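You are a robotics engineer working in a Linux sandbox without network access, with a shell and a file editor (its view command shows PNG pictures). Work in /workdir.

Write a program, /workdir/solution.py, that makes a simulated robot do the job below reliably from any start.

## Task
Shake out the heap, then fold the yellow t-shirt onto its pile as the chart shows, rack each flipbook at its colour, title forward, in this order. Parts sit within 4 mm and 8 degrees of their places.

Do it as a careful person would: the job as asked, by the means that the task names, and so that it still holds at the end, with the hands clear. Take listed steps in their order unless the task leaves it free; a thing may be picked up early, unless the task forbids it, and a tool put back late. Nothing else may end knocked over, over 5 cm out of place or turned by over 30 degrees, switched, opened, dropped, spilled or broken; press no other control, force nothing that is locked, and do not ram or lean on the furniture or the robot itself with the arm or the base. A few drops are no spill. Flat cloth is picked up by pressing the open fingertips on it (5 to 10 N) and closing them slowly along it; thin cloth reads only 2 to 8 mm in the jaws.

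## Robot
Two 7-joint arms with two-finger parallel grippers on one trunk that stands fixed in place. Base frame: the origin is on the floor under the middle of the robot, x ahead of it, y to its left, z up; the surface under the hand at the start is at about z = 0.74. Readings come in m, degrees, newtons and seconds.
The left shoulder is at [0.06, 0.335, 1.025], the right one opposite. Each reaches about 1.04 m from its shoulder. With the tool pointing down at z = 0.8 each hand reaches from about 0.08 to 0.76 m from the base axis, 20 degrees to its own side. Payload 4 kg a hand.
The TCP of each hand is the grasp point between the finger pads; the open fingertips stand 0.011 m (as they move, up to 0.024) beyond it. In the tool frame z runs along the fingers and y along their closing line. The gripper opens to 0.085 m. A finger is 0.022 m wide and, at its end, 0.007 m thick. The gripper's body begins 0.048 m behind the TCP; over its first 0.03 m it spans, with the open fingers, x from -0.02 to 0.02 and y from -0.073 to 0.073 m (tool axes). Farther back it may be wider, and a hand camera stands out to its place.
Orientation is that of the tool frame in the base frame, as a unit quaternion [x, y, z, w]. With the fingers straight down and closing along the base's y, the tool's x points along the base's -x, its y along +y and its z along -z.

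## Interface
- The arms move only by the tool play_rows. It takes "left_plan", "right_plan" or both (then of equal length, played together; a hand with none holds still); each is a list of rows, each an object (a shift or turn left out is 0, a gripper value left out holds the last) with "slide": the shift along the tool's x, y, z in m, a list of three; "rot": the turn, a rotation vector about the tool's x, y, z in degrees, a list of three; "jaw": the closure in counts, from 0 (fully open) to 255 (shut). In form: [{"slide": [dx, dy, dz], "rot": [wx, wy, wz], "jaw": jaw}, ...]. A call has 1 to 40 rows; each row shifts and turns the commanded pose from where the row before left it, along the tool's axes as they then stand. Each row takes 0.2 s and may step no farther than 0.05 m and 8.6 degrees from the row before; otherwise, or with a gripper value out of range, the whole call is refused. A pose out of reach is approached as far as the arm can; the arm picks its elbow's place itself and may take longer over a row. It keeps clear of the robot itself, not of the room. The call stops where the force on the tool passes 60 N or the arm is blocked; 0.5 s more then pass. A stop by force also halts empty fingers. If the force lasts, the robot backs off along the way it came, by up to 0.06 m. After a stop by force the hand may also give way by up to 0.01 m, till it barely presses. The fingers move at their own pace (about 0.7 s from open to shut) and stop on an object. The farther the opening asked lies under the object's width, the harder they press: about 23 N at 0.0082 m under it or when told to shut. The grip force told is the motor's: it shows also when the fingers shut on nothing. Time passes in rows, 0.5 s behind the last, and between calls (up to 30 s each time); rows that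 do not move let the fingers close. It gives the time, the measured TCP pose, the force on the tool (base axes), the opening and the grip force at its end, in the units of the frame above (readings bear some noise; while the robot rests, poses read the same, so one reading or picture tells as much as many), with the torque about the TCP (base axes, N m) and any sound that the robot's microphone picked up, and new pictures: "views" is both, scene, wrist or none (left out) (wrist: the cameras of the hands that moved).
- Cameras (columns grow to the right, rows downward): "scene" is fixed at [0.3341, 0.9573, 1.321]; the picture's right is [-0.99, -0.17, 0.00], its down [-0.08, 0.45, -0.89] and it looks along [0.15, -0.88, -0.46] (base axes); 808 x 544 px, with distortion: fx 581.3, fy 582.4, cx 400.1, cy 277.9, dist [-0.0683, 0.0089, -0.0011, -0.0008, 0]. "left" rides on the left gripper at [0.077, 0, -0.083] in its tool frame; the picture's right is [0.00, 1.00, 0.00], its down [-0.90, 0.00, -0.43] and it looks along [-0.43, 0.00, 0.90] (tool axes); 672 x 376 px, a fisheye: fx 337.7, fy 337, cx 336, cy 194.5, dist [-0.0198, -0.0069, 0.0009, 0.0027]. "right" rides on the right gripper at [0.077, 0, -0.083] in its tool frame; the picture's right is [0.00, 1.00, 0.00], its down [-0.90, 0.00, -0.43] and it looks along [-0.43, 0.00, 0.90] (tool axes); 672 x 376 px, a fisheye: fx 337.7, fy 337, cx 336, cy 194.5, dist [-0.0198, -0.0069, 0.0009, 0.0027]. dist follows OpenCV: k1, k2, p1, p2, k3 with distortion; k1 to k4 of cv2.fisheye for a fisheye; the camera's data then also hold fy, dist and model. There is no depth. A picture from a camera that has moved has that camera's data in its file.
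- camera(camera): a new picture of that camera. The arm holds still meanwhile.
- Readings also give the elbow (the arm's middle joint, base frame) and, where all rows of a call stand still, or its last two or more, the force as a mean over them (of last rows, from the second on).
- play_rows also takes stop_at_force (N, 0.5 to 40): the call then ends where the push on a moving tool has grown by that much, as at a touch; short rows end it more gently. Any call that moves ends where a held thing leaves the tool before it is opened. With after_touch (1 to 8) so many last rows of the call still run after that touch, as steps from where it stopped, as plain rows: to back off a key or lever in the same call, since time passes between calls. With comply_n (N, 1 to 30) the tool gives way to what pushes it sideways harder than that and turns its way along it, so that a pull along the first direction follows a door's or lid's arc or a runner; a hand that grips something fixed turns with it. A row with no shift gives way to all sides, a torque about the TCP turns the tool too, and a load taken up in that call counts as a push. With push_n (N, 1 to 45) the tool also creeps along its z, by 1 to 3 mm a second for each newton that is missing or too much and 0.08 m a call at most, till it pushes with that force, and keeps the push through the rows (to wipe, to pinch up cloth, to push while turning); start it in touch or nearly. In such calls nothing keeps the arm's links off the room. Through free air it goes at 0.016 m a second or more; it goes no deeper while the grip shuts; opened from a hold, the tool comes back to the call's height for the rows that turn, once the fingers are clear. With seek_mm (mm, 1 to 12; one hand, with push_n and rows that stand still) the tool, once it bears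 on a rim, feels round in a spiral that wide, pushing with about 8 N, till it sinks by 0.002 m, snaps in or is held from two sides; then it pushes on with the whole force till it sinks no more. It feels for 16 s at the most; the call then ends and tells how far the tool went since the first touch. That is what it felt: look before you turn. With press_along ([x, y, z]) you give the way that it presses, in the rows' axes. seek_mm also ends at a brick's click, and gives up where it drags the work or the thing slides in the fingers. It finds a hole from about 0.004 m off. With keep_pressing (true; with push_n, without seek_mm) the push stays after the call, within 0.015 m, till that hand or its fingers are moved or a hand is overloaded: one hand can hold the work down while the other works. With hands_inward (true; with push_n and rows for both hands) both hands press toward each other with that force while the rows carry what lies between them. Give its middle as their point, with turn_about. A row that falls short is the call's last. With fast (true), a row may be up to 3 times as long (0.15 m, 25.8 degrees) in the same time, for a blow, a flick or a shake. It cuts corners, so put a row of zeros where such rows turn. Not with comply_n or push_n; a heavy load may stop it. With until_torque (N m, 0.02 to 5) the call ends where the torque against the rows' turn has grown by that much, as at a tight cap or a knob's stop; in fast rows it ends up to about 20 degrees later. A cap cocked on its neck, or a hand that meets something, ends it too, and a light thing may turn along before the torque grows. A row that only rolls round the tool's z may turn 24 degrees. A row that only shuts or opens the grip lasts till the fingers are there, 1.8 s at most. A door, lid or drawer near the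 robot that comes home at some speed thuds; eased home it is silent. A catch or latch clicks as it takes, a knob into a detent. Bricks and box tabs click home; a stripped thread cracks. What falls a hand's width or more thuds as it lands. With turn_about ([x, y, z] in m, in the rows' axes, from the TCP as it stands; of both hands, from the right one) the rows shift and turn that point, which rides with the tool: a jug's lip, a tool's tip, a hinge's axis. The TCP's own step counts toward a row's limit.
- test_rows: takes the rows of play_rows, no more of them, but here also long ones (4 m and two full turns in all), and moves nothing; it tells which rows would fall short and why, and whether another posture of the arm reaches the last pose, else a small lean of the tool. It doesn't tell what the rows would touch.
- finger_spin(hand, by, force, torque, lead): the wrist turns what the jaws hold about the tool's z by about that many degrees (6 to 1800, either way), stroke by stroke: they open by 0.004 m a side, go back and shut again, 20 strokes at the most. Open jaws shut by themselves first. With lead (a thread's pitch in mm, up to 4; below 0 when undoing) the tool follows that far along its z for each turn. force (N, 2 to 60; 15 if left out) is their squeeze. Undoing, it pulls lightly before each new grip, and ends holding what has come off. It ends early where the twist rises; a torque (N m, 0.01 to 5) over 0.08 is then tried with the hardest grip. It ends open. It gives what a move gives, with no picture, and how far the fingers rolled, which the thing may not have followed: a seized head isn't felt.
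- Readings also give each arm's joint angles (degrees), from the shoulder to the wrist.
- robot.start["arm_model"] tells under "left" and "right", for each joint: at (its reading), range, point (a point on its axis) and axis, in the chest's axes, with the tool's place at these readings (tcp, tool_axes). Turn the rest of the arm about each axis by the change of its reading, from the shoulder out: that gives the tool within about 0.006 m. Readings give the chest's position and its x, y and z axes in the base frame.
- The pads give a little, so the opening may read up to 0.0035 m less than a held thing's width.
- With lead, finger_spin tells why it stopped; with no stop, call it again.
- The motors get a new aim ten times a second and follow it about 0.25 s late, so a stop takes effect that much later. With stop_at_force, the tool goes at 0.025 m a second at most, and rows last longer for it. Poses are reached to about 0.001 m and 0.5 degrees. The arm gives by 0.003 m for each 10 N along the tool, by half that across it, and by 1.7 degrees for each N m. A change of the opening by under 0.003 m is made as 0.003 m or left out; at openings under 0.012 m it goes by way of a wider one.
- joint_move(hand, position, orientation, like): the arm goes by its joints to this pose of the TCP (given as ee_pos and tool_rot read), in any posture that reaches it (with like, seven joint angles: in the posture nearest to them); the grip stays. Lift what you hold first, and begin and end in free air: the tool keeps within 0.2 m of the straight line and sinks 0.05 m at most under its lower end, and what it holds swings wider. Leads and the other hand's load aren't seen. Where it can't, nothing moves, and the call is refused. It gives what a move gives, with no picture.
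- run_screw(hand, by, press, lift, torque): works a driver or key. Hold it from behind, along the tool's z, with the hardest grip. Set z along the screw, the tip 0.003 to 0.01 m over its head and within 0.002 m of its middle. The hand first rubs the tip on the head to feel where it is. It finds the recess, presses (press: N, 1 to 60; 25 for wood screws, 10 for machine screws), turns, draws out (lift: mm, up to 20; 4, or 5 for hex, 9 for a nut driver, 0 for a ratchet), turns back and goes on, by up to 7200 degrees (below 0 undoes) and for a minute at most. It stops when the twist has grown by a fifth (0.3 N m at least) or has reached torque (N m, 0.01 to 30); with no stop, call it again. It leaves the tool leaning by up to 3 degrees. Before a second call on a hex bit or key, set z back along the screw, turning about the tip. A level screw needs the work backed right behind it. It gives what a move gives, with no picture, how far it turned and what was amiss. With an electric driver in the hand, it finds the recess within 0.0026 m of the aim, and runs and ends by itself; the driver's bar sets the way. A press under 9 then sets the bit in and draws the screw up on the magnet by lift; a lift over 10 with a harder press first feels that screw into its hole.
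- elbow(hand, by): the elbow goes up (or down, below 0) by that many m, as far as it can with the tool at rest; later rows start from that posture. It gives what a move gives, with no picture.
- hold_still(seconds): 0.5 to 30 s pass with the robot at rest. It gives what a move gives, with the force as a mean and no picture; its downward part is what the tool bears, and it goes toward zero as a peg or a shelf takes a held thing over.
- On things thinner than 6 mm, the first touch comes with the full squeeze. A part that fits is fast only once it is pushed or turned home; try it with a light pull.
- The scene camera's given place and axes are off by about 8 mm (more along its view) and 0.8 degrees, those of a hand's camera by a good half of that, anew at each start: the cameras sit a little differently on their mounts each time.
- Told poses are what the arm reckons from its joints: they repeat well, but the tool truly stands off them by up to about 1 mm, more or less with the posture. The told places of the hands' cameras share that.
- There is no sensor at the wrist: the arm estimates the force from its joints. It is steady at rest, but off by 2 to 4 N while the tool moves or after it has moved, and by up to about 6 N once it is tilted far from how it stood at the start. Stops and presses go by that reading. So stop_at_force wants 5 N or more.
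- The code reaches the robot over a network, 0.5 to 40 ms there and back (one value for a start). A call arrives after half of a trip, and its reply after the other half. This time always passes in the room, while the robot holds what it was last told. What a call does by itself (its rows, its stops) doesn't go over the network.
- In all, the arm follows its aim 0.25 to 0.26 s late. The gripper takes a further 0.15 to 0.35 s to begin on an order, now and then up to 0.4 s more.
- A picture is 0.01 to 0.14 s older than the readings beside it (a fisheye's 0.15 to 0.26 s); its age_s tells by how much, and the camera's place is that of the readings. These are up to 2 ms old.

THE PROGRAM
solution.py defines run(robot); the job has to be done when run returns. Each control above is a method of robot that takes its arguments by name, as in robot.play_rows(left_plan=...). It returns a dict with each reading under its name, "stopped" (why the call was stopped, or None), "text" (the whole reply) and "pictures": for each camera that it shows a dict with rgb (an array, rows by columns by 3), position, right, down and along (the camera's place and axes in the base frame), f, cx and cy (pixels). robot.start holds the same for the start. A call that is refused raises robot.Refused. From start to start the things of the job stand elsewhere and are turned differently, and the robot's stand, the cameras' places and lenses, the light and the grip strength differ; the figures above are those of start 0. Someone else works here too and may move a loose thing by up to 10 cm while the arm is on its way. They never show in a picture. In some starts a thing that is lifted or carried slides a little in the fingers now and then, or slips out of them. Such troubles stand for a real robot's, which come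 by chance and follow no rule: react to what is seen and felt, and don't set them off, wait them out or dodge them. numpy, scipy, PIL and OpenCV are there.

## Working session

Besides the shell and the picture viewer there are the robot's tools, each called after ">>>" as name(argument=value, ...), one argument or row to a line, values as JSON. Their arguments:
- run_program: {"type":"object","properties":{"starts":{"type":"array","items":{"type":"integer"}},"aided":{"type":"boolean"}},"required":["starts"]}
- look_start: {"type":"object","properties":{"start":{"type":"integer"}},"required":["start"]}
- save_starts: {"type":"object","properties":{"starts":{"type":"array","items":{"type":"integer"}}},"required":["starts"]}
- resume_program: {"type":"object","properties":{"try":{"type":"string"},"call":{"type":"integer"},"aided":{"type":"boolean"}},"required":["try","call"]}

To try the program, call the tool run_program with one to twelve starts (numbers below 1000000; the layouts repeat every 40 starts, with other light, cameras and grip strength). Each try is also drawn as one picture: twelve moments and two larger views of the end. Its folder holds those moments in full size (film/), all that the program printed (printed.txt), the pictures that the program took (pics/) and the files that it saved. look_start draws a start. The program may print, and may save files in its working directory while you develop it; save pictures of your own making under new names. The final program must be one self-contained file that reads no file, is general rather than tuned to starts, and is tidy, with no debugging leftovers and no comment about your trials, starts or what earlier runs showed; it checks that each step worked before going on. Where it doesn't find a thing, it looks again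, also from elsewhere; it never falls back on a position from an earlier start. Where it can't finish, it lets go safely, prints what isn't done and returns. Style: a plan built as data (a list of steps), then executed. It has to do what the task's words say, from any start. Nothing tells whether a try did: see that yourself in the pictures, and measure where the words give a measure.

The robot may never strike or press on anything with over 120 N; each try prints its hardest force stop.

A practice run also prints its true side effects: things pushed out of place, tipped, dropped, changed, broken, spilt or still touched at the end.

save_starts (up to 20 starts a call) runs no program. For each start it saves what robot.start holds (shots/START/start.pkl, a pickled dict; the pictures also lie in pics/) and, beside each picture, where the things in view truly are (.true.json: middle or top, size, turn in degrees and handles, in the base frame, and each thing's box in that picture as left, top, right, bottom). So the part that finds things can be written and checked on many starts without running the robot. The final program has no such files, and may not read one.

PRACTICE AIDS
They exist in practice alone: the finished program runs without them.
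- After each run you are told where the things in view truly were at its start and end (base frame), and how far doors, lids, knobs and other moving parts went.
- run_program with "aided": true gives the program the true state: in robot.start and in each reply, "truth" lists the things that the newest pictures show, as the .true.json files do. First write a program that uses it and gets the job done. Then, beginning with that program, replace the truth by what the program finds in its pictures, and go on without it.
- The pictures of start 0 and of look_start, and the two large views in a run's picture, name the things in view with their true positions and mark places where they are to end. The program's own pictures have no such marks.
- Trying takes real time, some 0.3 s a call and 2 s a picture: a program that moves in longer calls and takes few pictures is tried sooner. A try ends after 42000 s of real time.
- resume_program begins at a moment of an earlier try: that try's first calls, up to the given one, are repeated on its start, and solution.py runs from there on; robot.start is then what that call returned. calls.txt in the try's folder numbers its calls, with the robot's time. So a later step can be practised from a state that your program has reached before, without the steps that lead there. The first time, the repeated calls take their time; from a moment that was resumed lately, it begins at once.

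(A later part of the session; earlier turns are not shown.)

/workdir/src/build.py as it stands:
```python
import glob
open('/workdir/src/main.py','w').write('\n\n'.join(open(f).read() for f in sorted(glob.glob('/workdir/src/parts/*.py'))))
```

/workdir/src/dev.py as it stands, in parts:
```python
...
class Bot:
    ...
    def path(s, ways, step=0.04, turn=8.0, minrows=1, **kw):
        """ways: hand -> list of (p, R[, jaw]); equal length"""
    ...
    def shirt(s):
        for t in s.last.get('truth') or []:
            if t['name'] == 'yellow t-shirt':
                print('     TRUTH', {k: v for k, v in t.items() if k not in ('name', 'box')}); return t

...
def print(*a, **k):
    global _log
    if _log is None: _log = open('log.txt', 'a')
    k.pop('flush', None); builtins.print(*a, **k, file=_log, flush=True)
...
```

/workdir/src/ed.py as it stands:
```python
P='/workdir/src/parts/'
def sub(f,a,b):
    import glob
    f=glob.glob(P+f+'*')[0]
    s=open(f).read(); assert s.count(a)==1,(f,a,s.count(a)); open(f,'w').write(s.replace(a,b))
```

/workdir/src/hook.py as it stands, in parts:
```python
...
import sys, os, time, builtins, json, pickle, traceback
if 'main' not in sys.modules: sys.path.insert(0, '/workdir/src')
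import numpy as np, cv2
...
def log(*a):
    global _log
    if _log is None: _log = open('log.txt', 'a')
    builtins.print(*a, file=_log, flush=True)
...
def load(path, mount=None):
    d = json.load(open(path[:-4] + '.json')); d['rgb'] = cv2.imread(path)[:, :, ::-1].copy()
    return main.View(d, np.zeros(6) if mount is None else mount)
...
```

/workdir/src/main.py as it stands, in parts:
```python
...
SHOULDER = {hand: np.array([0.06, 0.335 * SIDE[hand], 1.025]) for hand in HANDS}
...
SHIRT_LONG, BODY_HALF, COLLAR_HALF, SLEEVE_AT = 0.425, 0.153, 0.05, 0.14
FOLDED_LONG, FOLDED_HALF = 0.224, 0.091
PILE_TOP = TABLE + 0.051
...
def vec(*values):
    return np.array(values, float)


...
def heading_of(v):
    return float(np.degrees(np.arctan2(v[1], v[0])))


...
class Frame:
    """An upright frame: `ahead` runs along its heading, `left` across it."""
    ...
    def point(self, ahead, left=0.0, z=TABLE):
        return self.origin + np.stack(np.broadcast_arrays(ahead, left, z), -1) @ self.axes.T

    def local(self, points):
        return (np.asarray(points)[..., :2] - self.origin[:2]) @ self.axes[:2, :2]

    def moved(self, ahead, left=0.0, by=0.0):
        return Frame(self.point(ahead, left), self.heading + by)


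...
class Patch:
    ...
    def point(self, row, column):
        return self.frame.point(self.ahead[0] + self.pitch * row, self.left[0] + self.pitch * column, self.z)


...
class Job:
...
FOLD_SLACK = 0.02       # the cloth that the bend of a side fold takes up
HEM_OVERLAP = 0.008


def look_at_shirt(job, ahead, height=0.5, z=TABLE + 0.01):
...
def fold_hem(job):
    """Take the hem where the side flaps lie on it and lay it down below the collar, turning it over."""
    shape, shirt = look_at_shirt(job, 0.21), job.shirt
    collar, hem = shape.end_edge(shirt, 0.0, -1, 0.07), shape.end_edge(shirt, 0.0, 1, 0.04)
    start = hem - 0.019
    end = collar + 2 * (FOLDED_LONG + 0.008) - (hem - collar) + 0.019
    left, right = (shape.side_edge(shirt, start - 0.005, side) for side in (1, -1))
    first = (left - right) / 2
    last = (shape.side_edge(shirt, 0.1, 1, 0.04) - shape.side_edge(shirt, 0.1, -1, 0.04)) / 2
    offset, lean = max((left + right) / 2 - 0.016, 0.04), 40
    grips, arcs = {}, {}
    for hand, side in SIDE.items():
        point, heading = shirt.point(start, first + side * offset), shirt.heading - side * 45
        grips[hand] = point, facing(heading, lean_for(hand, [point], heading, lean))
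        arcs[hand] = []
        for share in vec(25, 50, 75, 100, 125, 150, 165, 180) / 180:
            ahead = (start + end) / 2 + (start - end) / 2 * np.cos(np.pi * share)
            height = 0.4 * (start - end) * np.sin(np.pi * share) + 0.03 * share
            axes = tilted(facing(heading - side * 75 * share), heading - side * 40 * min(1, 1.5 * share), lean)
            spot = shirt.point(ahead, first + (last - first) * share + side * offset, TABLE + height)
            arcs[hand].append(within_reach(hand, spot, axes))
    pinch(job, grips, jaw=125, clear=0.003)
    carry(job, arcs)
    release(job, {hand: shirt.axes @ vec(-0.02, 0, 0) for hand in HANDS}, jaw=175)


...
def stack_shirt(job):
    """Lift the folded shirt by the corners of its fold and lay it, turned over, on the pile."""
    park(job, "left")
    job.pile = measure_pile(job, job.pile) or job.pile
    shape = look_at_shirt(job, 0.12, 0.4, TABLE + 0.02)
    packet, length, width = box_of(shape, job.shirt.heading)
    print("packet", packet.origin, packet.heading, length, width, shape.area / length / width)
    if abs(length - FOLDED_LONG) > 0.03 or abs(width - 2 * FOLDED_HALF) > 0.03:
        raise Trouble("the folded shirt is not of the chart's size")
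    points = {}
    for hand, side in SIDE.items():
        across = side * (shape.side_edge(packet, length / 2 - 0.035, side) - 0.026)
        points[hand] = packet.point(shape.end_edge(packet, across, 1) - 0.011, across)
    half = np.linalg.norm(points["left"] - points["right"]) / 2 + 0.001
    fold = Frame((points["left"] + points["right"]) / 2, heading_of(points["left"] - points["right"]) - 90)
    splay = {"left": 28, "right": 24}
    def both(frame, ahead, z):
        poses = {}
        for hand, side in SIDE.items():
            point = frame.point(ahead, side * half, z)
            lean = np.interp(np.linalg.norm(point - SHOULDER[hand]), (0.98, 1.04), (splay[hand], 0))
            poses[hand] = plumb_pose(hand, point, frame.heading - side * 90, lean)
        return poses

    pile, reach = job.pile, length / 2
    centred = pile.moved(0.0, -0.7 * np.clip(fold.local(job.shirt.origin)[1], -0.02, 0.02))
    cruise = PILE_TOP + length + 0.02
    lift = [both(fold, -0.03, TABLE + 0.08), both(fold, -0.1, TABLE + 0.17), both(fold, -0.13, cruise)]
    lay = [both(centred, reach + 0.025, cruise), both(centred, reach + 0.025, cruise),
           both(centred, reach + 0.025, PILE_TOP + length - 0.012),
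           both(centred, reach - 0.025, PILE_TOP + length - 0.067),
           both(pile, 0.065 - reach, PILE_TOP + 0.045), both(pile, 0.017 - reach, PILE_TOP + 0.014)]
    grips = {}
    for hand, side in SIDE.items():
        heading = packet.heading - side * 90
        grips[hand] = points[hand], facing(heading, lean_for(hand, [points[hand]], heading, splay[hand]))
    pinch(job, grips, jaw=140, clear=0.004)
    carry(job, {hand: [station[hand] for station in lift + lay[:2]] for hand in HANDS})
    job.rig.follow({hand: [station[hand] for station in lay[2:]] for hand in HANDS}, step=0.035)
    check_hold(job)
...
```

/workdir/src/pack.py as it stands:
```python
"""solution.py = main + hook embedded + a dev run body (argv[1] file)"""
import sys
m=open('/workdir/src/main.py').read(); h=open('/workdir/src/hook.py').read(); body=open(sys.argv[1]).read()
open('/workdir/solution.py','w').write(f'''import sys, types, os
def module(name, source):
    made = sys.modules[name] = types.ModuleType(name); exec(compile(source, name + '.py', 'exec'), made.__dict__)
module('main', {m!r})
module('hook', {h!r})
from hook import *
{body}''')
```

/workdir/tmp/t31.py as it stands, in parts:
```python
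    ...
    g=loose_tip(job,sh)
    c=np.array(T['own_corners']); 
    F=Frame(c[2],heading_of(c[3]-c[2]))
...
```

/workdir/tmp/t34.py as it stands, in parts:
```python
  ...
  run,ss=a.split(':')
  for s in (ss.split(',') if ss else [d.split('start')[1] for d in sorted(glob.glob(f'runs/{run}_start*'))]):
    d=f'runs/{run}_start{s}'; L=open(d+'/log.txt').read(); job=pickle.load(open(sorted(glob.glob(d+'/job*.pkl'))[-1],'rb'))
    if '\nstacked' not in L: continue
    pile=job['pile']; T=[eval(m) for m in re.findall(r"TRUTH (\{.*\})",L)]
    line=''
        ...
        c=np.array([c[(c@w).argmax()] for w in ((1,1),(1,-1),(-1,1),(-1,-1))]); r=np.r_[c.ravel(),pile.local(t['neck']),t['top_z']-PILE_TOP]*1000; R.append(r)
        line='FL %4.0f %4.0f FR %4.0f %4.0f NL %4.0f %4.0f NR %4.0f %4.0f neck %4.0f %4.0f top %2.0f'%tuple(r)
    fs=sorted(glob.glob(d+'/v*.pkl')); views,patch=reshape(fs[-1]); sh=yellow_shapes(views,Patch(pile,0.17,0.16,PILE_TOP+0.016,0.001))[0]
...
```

```bash
cd /workdir && grep -H "^Trouble" runs/02[3-7]_start*/log.txt runs/030*/log.txt | sed 's#runs/##; s#/log.txt:Trouble at##' | cut -c1-170 | uniq -c | head -70; cat tmp/body_recover.py; sed -n '/STEP rack the book of pocket 4/,/STEP rack the book of pocket 5/p' runs/030_start157/log.txt | grep -v "^  \|hold_still\|camera\|travel" | cut -c1-220 | head -50
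```

```text
      2 023_start39 'find the rack': the left hand fell short of its place
      1 024_start19 'fold the hem up': the left hand lost the shirt
      1 024_start24 'shake the shirt out and spread it face down': the left hand lost the shirt
      1 024_start31 'turn the shirt over onto its pile': the folded shirt is not of the chart's size
      1 025_start5 'fold the left side in': the sleeve did not fold in
      4 026_start48 'shake the shirt out and spread it face down': the shirt would not lie flat
      1 026_start51 'rack the book of pocket 1': stopped in row 4 (left hand): the held thing left the tool; the commanded pose is now the measured one
      1 026_start51 'check the rack': 1 of the pockets lack their books
      3 026_start51 'rack the book of pocket 1': the book is not to be seen
      1 026_start51 'check the rack': 1 of the pockets lack their books
      4 026_start59 'shake the shirt out and spread it face down': the shirt would not lie flat
      4 026_start61 'shake the shirt out and spread it face down': the shirt would not lie flat
      1 026_start61 'check the rack': 1 of the pockets lack their books
      4 026_start61 'rack the book of pocket 2': the book is not to be seen
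      1 026_start61 'check the rack': 1 of the pockets lack their books
      1 026_start64 'rack the book of pocket 6': stopped in row 4 (left hand): the held thing left the tool; the commanded pose is now the measured one
      1 026_start74 'rack the book of pocket 1': stopped in row 5 (left hand): the held thing left the tool; the commanded pose is now the measured one
      4 027_start101 'rack the book of pocket 5': the left hand fell short of its place
      1 027_start101 'rack the book of pocket 6': stopped in row 4 (left hand): the held thing left the tool; the commanded pose is now the measured one
      2 027_start101 'check the rack': 1 of the pockets lack their books
      1 027_start103 'rack the book of pocket 5': stopped in row 13 (left hand): the held thing left the tool; the commanded pose is now the measured one
      3 027_start103 'rack the book of pocket 5': the book is not to be seen
      2 027_start103 'check the rack': 1 of the pockets lack their books
      4 027_start61 'rack the book of pocket 5': the left hand fell short of its place
      2 027_start61 'check the rack': 1 of the pockets lack their books
      1 027_start74 'rack the book of pocket 5': stopped in row 4 (left hand): the held thing left the tool; the commanded pose is now the measured one
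      1 030_start157 'rack the book of pocket 4': stopped in row 4 (left hand): the held thing left the tool; the commanded pose is now the measured one
def run(robot):
    if '/runs/' not in os.getcwd(): return main.run(robot)
    install(); job = Job(robot); rig = job.rig; s = start_no(); rng = np.random.default_rng(s)
    todo = {s % 3, s % 3 + 3}; follow = main.Rig.follow
    def scene(tag):
        sc = rig.call('camera', camera='scene'); cv2.imwrite('s%03d_%s.jpg' % (N[0], tag), sc['pictures']['scene']['rgb'][:, :, ::-1]); return sc
    def follow2(self, ways, **kw):
        w = ways.get('left'); fr = sys._getframe(1)
        if fr.f_code.co_name == 'carry_book' and len(w) == 3 and fr.f_locals['slot'] in todo:
            todo.discard(fr.f_locals['slot']); f = rng.uniform(-0.1, 0.9); log('DROP', fr.f_locals['slot'], f)
            if f > 0: w = w[:2] + [(w[1][0] + f * (w[2][0] - w[1][0]), w[1][1]), (*w[2], 60)]
            else: w = [w[0], (w[1][0] + f * (w[1][0] - w[0][0]), w[1][1]), (*w[1], 60), w[2]]
            follow(self, {'left': w}, **kw); self.jaws({'left': OPEN}); raise Trouble('dropped')
        return follow(self, ways, **kw)
    main.Rig.follow = follow2
    fit = main.fit_book
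    def fit2(job, slot, others, views, around, reach):
        T = [t for t in rig.state.get('truth') or [] if 'flip' in t['name']]
        if reach < 0.1:
            sc = scene('fit'); T += [t for t in sc.get('truth') or [] if 'flip' in t['name'] and not any(u['centre'] == t['centre'] for u in T)]
        pickle.dump(([dict(v.__dict__) for v in views], job.rack, job.colours, slot, T, around), open('fit%03d_%d.pkl' % (N[0], len(views)), 'wb'))
        sc, mid, ax = fit(job, slot, others, views, around, reach)
        if T:
            tt = min(T, key=lambda t: np.linalg.norm(np.array(t['centre']) - mid))
            log('FIT', slot, 'err', np.round(1000 * (mid - tt['centre']), 1), 'tilt %.0f' % np.degrees(np.arccos(ax[2, 2])), tt['tilt'], 'yaw %.0f' % heading_of(-ax[:, 1]), tt['yaw'])
        return sc, mid, ax
    main.fit_book = fit2
    for name in ('take_book', 'let_book_go'):
        def wrap_(name, f):
            def g(job, *a):
                try: return f(job, *a)
                finally:
                    if sys._getframe(2).f_code.co_name != 'rack_book': scene(name)
            setattr(main, name, g)
        wrap_(name, getattr(main, name))
    try: log('UNDONE', execute(job, stepped([st for st in PLAN if 'rack' in st.name])))
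    except Exception: log(traceback.format_exc())
STEP rack the book of pocket 4 253
261 play_rows  follow<take_book<carry_book<rack_book<execute t 475.7 real 1  
262 play_rows  follow<move<take_book<carry_book<rack_book t 477.8 real 1  
263 play_rows  jaws<take_book<carry_book<rack_book<execute t 479.6 real 2  
264 play_rows  follow<carry_book<rack_book<execute<run t 481.2 real 1 stopped in row 4 (left hand): the held thing left the tool; the commanded pose is now the measured one {'stopped in row 4 (left hand)': 'the held thin
Trouble at 'rack the book of pocket 4': stopped in row 4 (left hand): the held thing left the tool; the commanded pose is now the measured one
265 play_rows  jaws<let_go<execute<run t 482.3 real 1  
266 play_rows  follow<move<let_go<execute<run t 483.0 real 0  
267 play_rows  jaws<let_go<execute<run t 484.5 real 1  
268 play_rows  jaws<let_go<execute<run t 485.2 real 1  
STEP rack the book of pocket 4 268
fit 0.0011230622527339232 [0.3665 0.6625 0.7979] [-0.5334  0.8058 -0.188 ]
fit 0.0011727623753912367 [0.3666 0.6625 0.7975] [-0.7689  0.6253 -0.4177]
direct Grip(place=array([0.3671, 0.6628, 0.8375]), axes=array([[ 0.9917, -0.0133,  0.1282],
300 play_rows  follow<take_book<carry_book<rack_fallen_book<rack_book t 556.6 real 1  
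301 play_rows  follow<move<take_book<carry_book<rack_fallen_book t 558.7 real 1  
302 play_rows  jaws<take_book<carry_book<rack_fallen_book<rack_book t 560.3 real 2  
303 play_rows  follow<carry_book<rack_fallen_book<rack_book<execute t 563.8 real 4  
held [-7.5     0.0875 -0.0004] -0.5272394671082498
306 play_rows  follow<seat_book<carry_book<rack_fallen_book<rack_book t 567.5 real 3  
307 play_rows  follow<move<seat_book<carry_book<rack_fallen_book t 569.1 real 2  
short 0 0 0.0005999999999999339
308 play_rows  jaws<let_book_go<carry_book<rack_fallen_book<rack_book t 571.1 real 2  
309 play_rows  follow<let_book_go<carry_book<rack_fallen_book<rack_book t 572.7 real 1  
STEP rack the book of pocket 5 309
```

View /workdir/runs/030_start157/film.png

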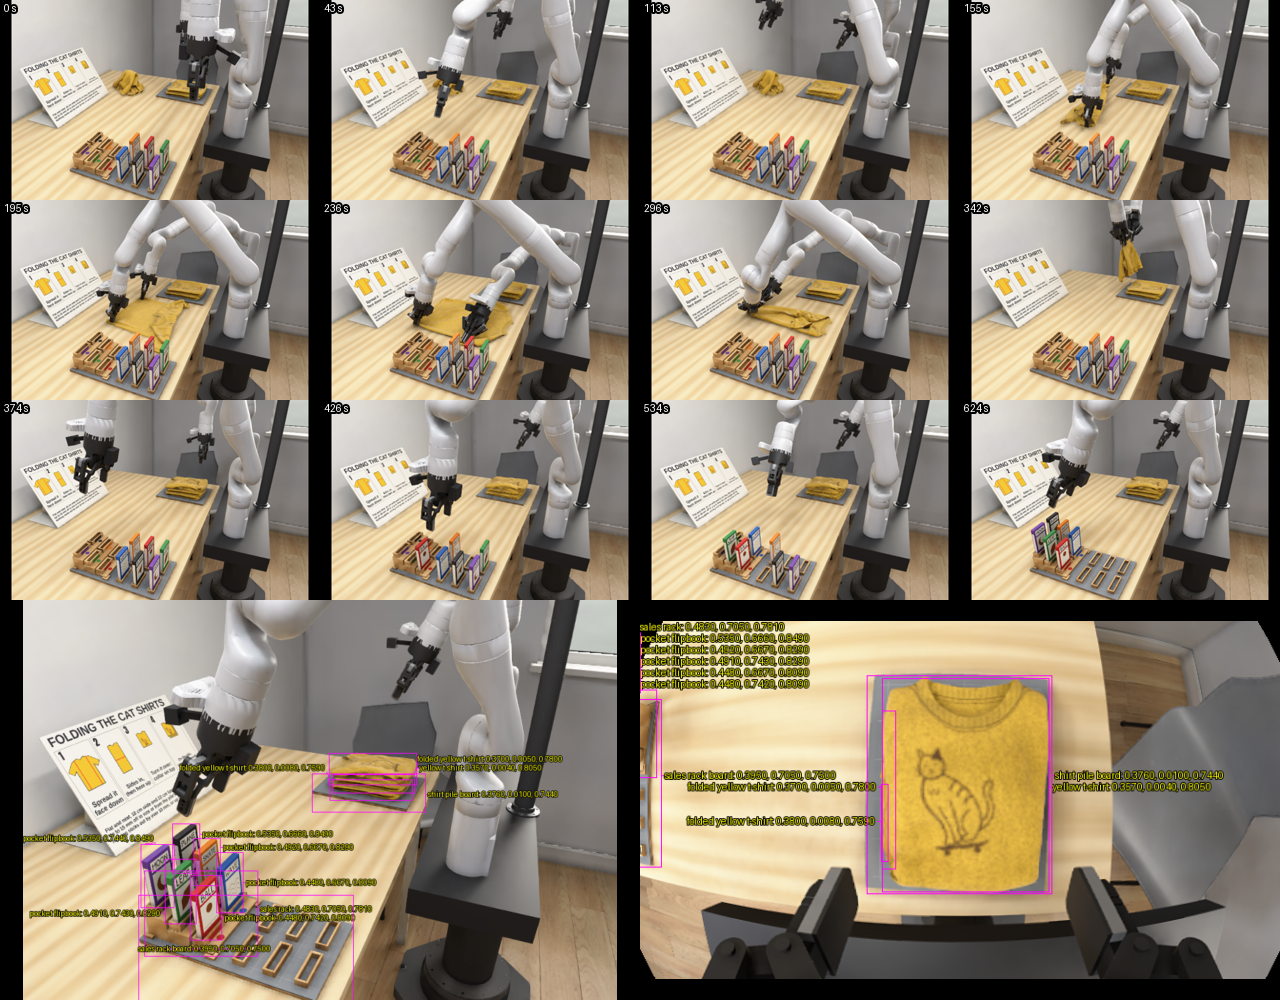

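```bash
cd /workdir && cat > tmp/t35.py <<'EOF'
import sys,re,glob,pickle; sys.path.insert(0,'/workdir/src')
from hook import *
for run in sys.argv[1:]:
  for d in sorted(glob.glob(f'runs/{run}_start*')):
    L=open(d+'/log.txt').read(); jobs=sorted(glob.glob(d+'/job*.pkl')); job=pickle.load(open(jobs[-1],'rb'))
    if 'STEP pat the middle' not in L: continue
    E=[eval(m) for m in re.findall(r"TRUTH (\{.*\})",L)][-1]
    L=L[L.rindex('STEP turn the'):L.index('STEP pat the middle')]
    T=[eval(m) for m in re.findall(r"TRUTH (\{.*\})",L)]
    op=re.findall(r"op ([\d.]+) ([\d.]+) q",L[L.index('follow<carry<stack'):])[:2]
    H=[vec(*map(float,m.split())) for m in re.findall(r"\n\s+[lr] \[(.*?)\] F",L[L.index('jaws<pinch<stack'):])[:2]]
    mid=Frame((H[0]+H[1])/2,heading_of(H[0]-H[1])-90); pile=job['pile']
    hang=[t for t in T if t['top_z']>1][0]
    f=lambda p: '%4.0f %4.0f'%tuple(1000*pile.local(p))
    print(d[5:].ljust(13),'reach %.2f'%np.linalg.norm(pile.point(0.13,0.065,1.03)-SHOULDER['left']),'op',op[0][0],op[1][0],'skew %3.0f'%(1000*mid.local(job['shirt'].origin)[1]),'hang',f(hang['neck']),'laid',f(T[-1]['neck']),'end',f(E['neck']),'| hems hang',f(hang['own_corners'][0]),f(hang['own_corners'][1]),'end',f(E['own_corners'][0]),f(E['own_corners'][1]))
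EOF
python3 tmp/t35.py 026 030
```

```text
026_start51   reach 0.90 op 0.0056 0.0065 skew -11 hang  141   -4 laid   94  -19 end  104  -17 | hems hang  132   47  104  -14 end   78   53   55  -20
026_start54   reach 0.86 op 0.0076 0.006 skew   0 hang  150   -1 laid   99    7 end  104   10 | hems hang  122   20  106  -28 end   59   33   50  -27
026_start60   reach 1.02 op 0.0051 0.0061 skew -10 hang  148   -9 laid  100  -24 end  104  -25 | hems hang  133   31  136  -51 end   79   36   60  -61
026_start64   reach 0.55 op 0.0039 0.0055 skew   3 hang  143    7 laid  101   -5 end  112   -7 | hems hang   94   43  100  -61 end   53   53   53  -57
026_start65   reach 0.93 op 0.0056 0.0048 skew   0 hang  116   -3 laid  106   -9 end  112   -7 | hems hang  114    0  115  -34 end   38   -7   47  -37
026_start71   reach 1.01 op 0.0052 0.006 skew  -2 hang  184    9 laid  108  -15 end  113  -12 | hems hang  151   37  122  -33 end   69   46   36  -40
026_start73   reach 0.93 op 0.0055 0.0065 skew   4 hang  171   -1 laid   96    8 end  102    7 | hems hang  111    5  100  -35 end   48   24   34  -28
026_start74   reach 0.99 op 0.0067 0.0032 skew  -4 hang  212    1 laid  115   33 end  120   32 | hems hang  115   15  123  -82 end   43   14   41  -75
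026_start77   reach 0.51 op 0.0058 0.0038 skew  12 hang  150   25 laid  107   19 end  113   18 | hems hang  114   11  118  -55 end   47    9   68  -61
030_start122  reach 0.91 op 0.0061 0.0068 skew  -6 hang  147    0 laid  103   -9 end  107   -8 | hems hang  115    8  115  -56 end   44   19   38  -77
030_start128  reach 0.85 op 0.0065 0.006 skew   8 hang  163   14 laid  102   18 end  108   20 | hems hang  112   20   91  -65 end   57   31   28  -63
030_start135  reach 1.00 op 0.0056 0.0068 skew  -4 hang  165   15 laid  103   -1 end  109   -1 | hems hang  110   25  123  -49 end   49   28   31  -57
030_start136  reach 0.91 op 0.0071 0.0063 skew  -4 hang  173    7 laid   90   -7 end   94  -11 | hems hang  121    0  119  -30 end   42    3   55  -22
030_start137  reach 0.88 op 0.0067 0.0067 skew   2 hang  135    5 laid  112   -8 end  114   -8 | hems hang  107   10  111  -25 end   63   14   57  -28
030_start139  reach 1.00 op 0.0045 0.0067 skew  -6 hang  168   -8 laid  104  -14 end  110  -15 | hems hang  112   39  130  -55 end   63   42   54  -53
030_start140  reach 1.02 op 0.0055 0.0043 skew  -3 hang  187   -1 laid   96   -9 end  102   -5 | hems hang  126   -3  118  -50 end   60    8   71  -63
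030_start150  reach 0.93 op 0.0068 0.0072 skew  -9 hang  172   -1 laid  101  -12 end  104  -13 | hems hang  101   10  111   19 end   32   20   49    9
030_start151  reach 1.01 op 0.0056 0.0076 skew   3 hang  185   -2 laid   95  -22 end   99  -18 | hems hang  127   22  126  -33 end   52   26   46  -32
030_start154  reach 0.99 op 0.0064 0.0068 skew  -6 hang  168  -13 laid  100  -10 end  107   -9 | hems hang  121   14  120  -49 end   46   12   62  -27
030_start155  reach 0.87 op 0.0047 0.0051 skew  -5 hang  153   -9 laid  105  -23 end  110  -24 | hems hang  113   62   99  -59 end   81   75   31  -70
030_start157  reach 0.51 op 0.0053 0.0056 skew   1 hang  150   -4 laid  104   -2 end  111  -10 | hems hang  100   -0  109    2 end   53   -0   56  -15
```

```bash
cd /workdir/src && python3 - <<'EOF'
from ed import sub
sub('00','FOLDED_LONG, FOLDED_HALF = 0.224, 0.091','FOLDED_LONG, FOLDED_HALF = 0.22, 0.091')
sub('66','''HEM_OVERLAP = 0.008
''','''HEM_OVERLAP = 0.008
FOLD_ROLL = 0.018       # what the hem's fold takes from the length until it is patted flat
''')
sub('66','end = collar + 2 * (FOLDED_LONG + 0.008) - (hem - collar) + 0.019','end = collar + 2 * (FOLDED_LONG + 0.002) - (hem - collar) + 0.019')
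sub('66','if abs(length - FOLDED_LONG) > 0.03 or','if abs(length + FOLD_ROLL - FOLDED_LONG) > 0.028 or')
sub('66','centred = pile.moved(0.0, -0.7 * np.clip(fold.local(job.shirt.origin)[1], -0.02, 0.02))','centred = pile.moved(0.0, np.clip(0.006 - 1.2 * fold.local(job.shirt.origin)[1], -0.018, 0.018))')
sub('66','both(pile, 0.065 - reach, PILE_TOP + 0.045), both(pile, 0.017 - reach, PILE_TOP + 0.014)]','both(pile, 0.068 - reach, PILE_TOP + 0.045), both(pile, 0.02 - reach, PILE_TOP + 0.014)]')
EOF
python3 build.py; cd ..; python3 tmp/t6.py 2>&1 | grep -v " ok " | cut -c1-150; python3 src/pack.py tmp/body_recover.py; cp -r src/parts tmp/parts_030
```

```text
18 turn the shirt over onto its pile the left hand cannot reach [ 0.63 -0.66  1.03] [0.144, 0.041, 0.016] [[(-27, 20), (22, 15)], [(-64, 55), (12, 25)
```

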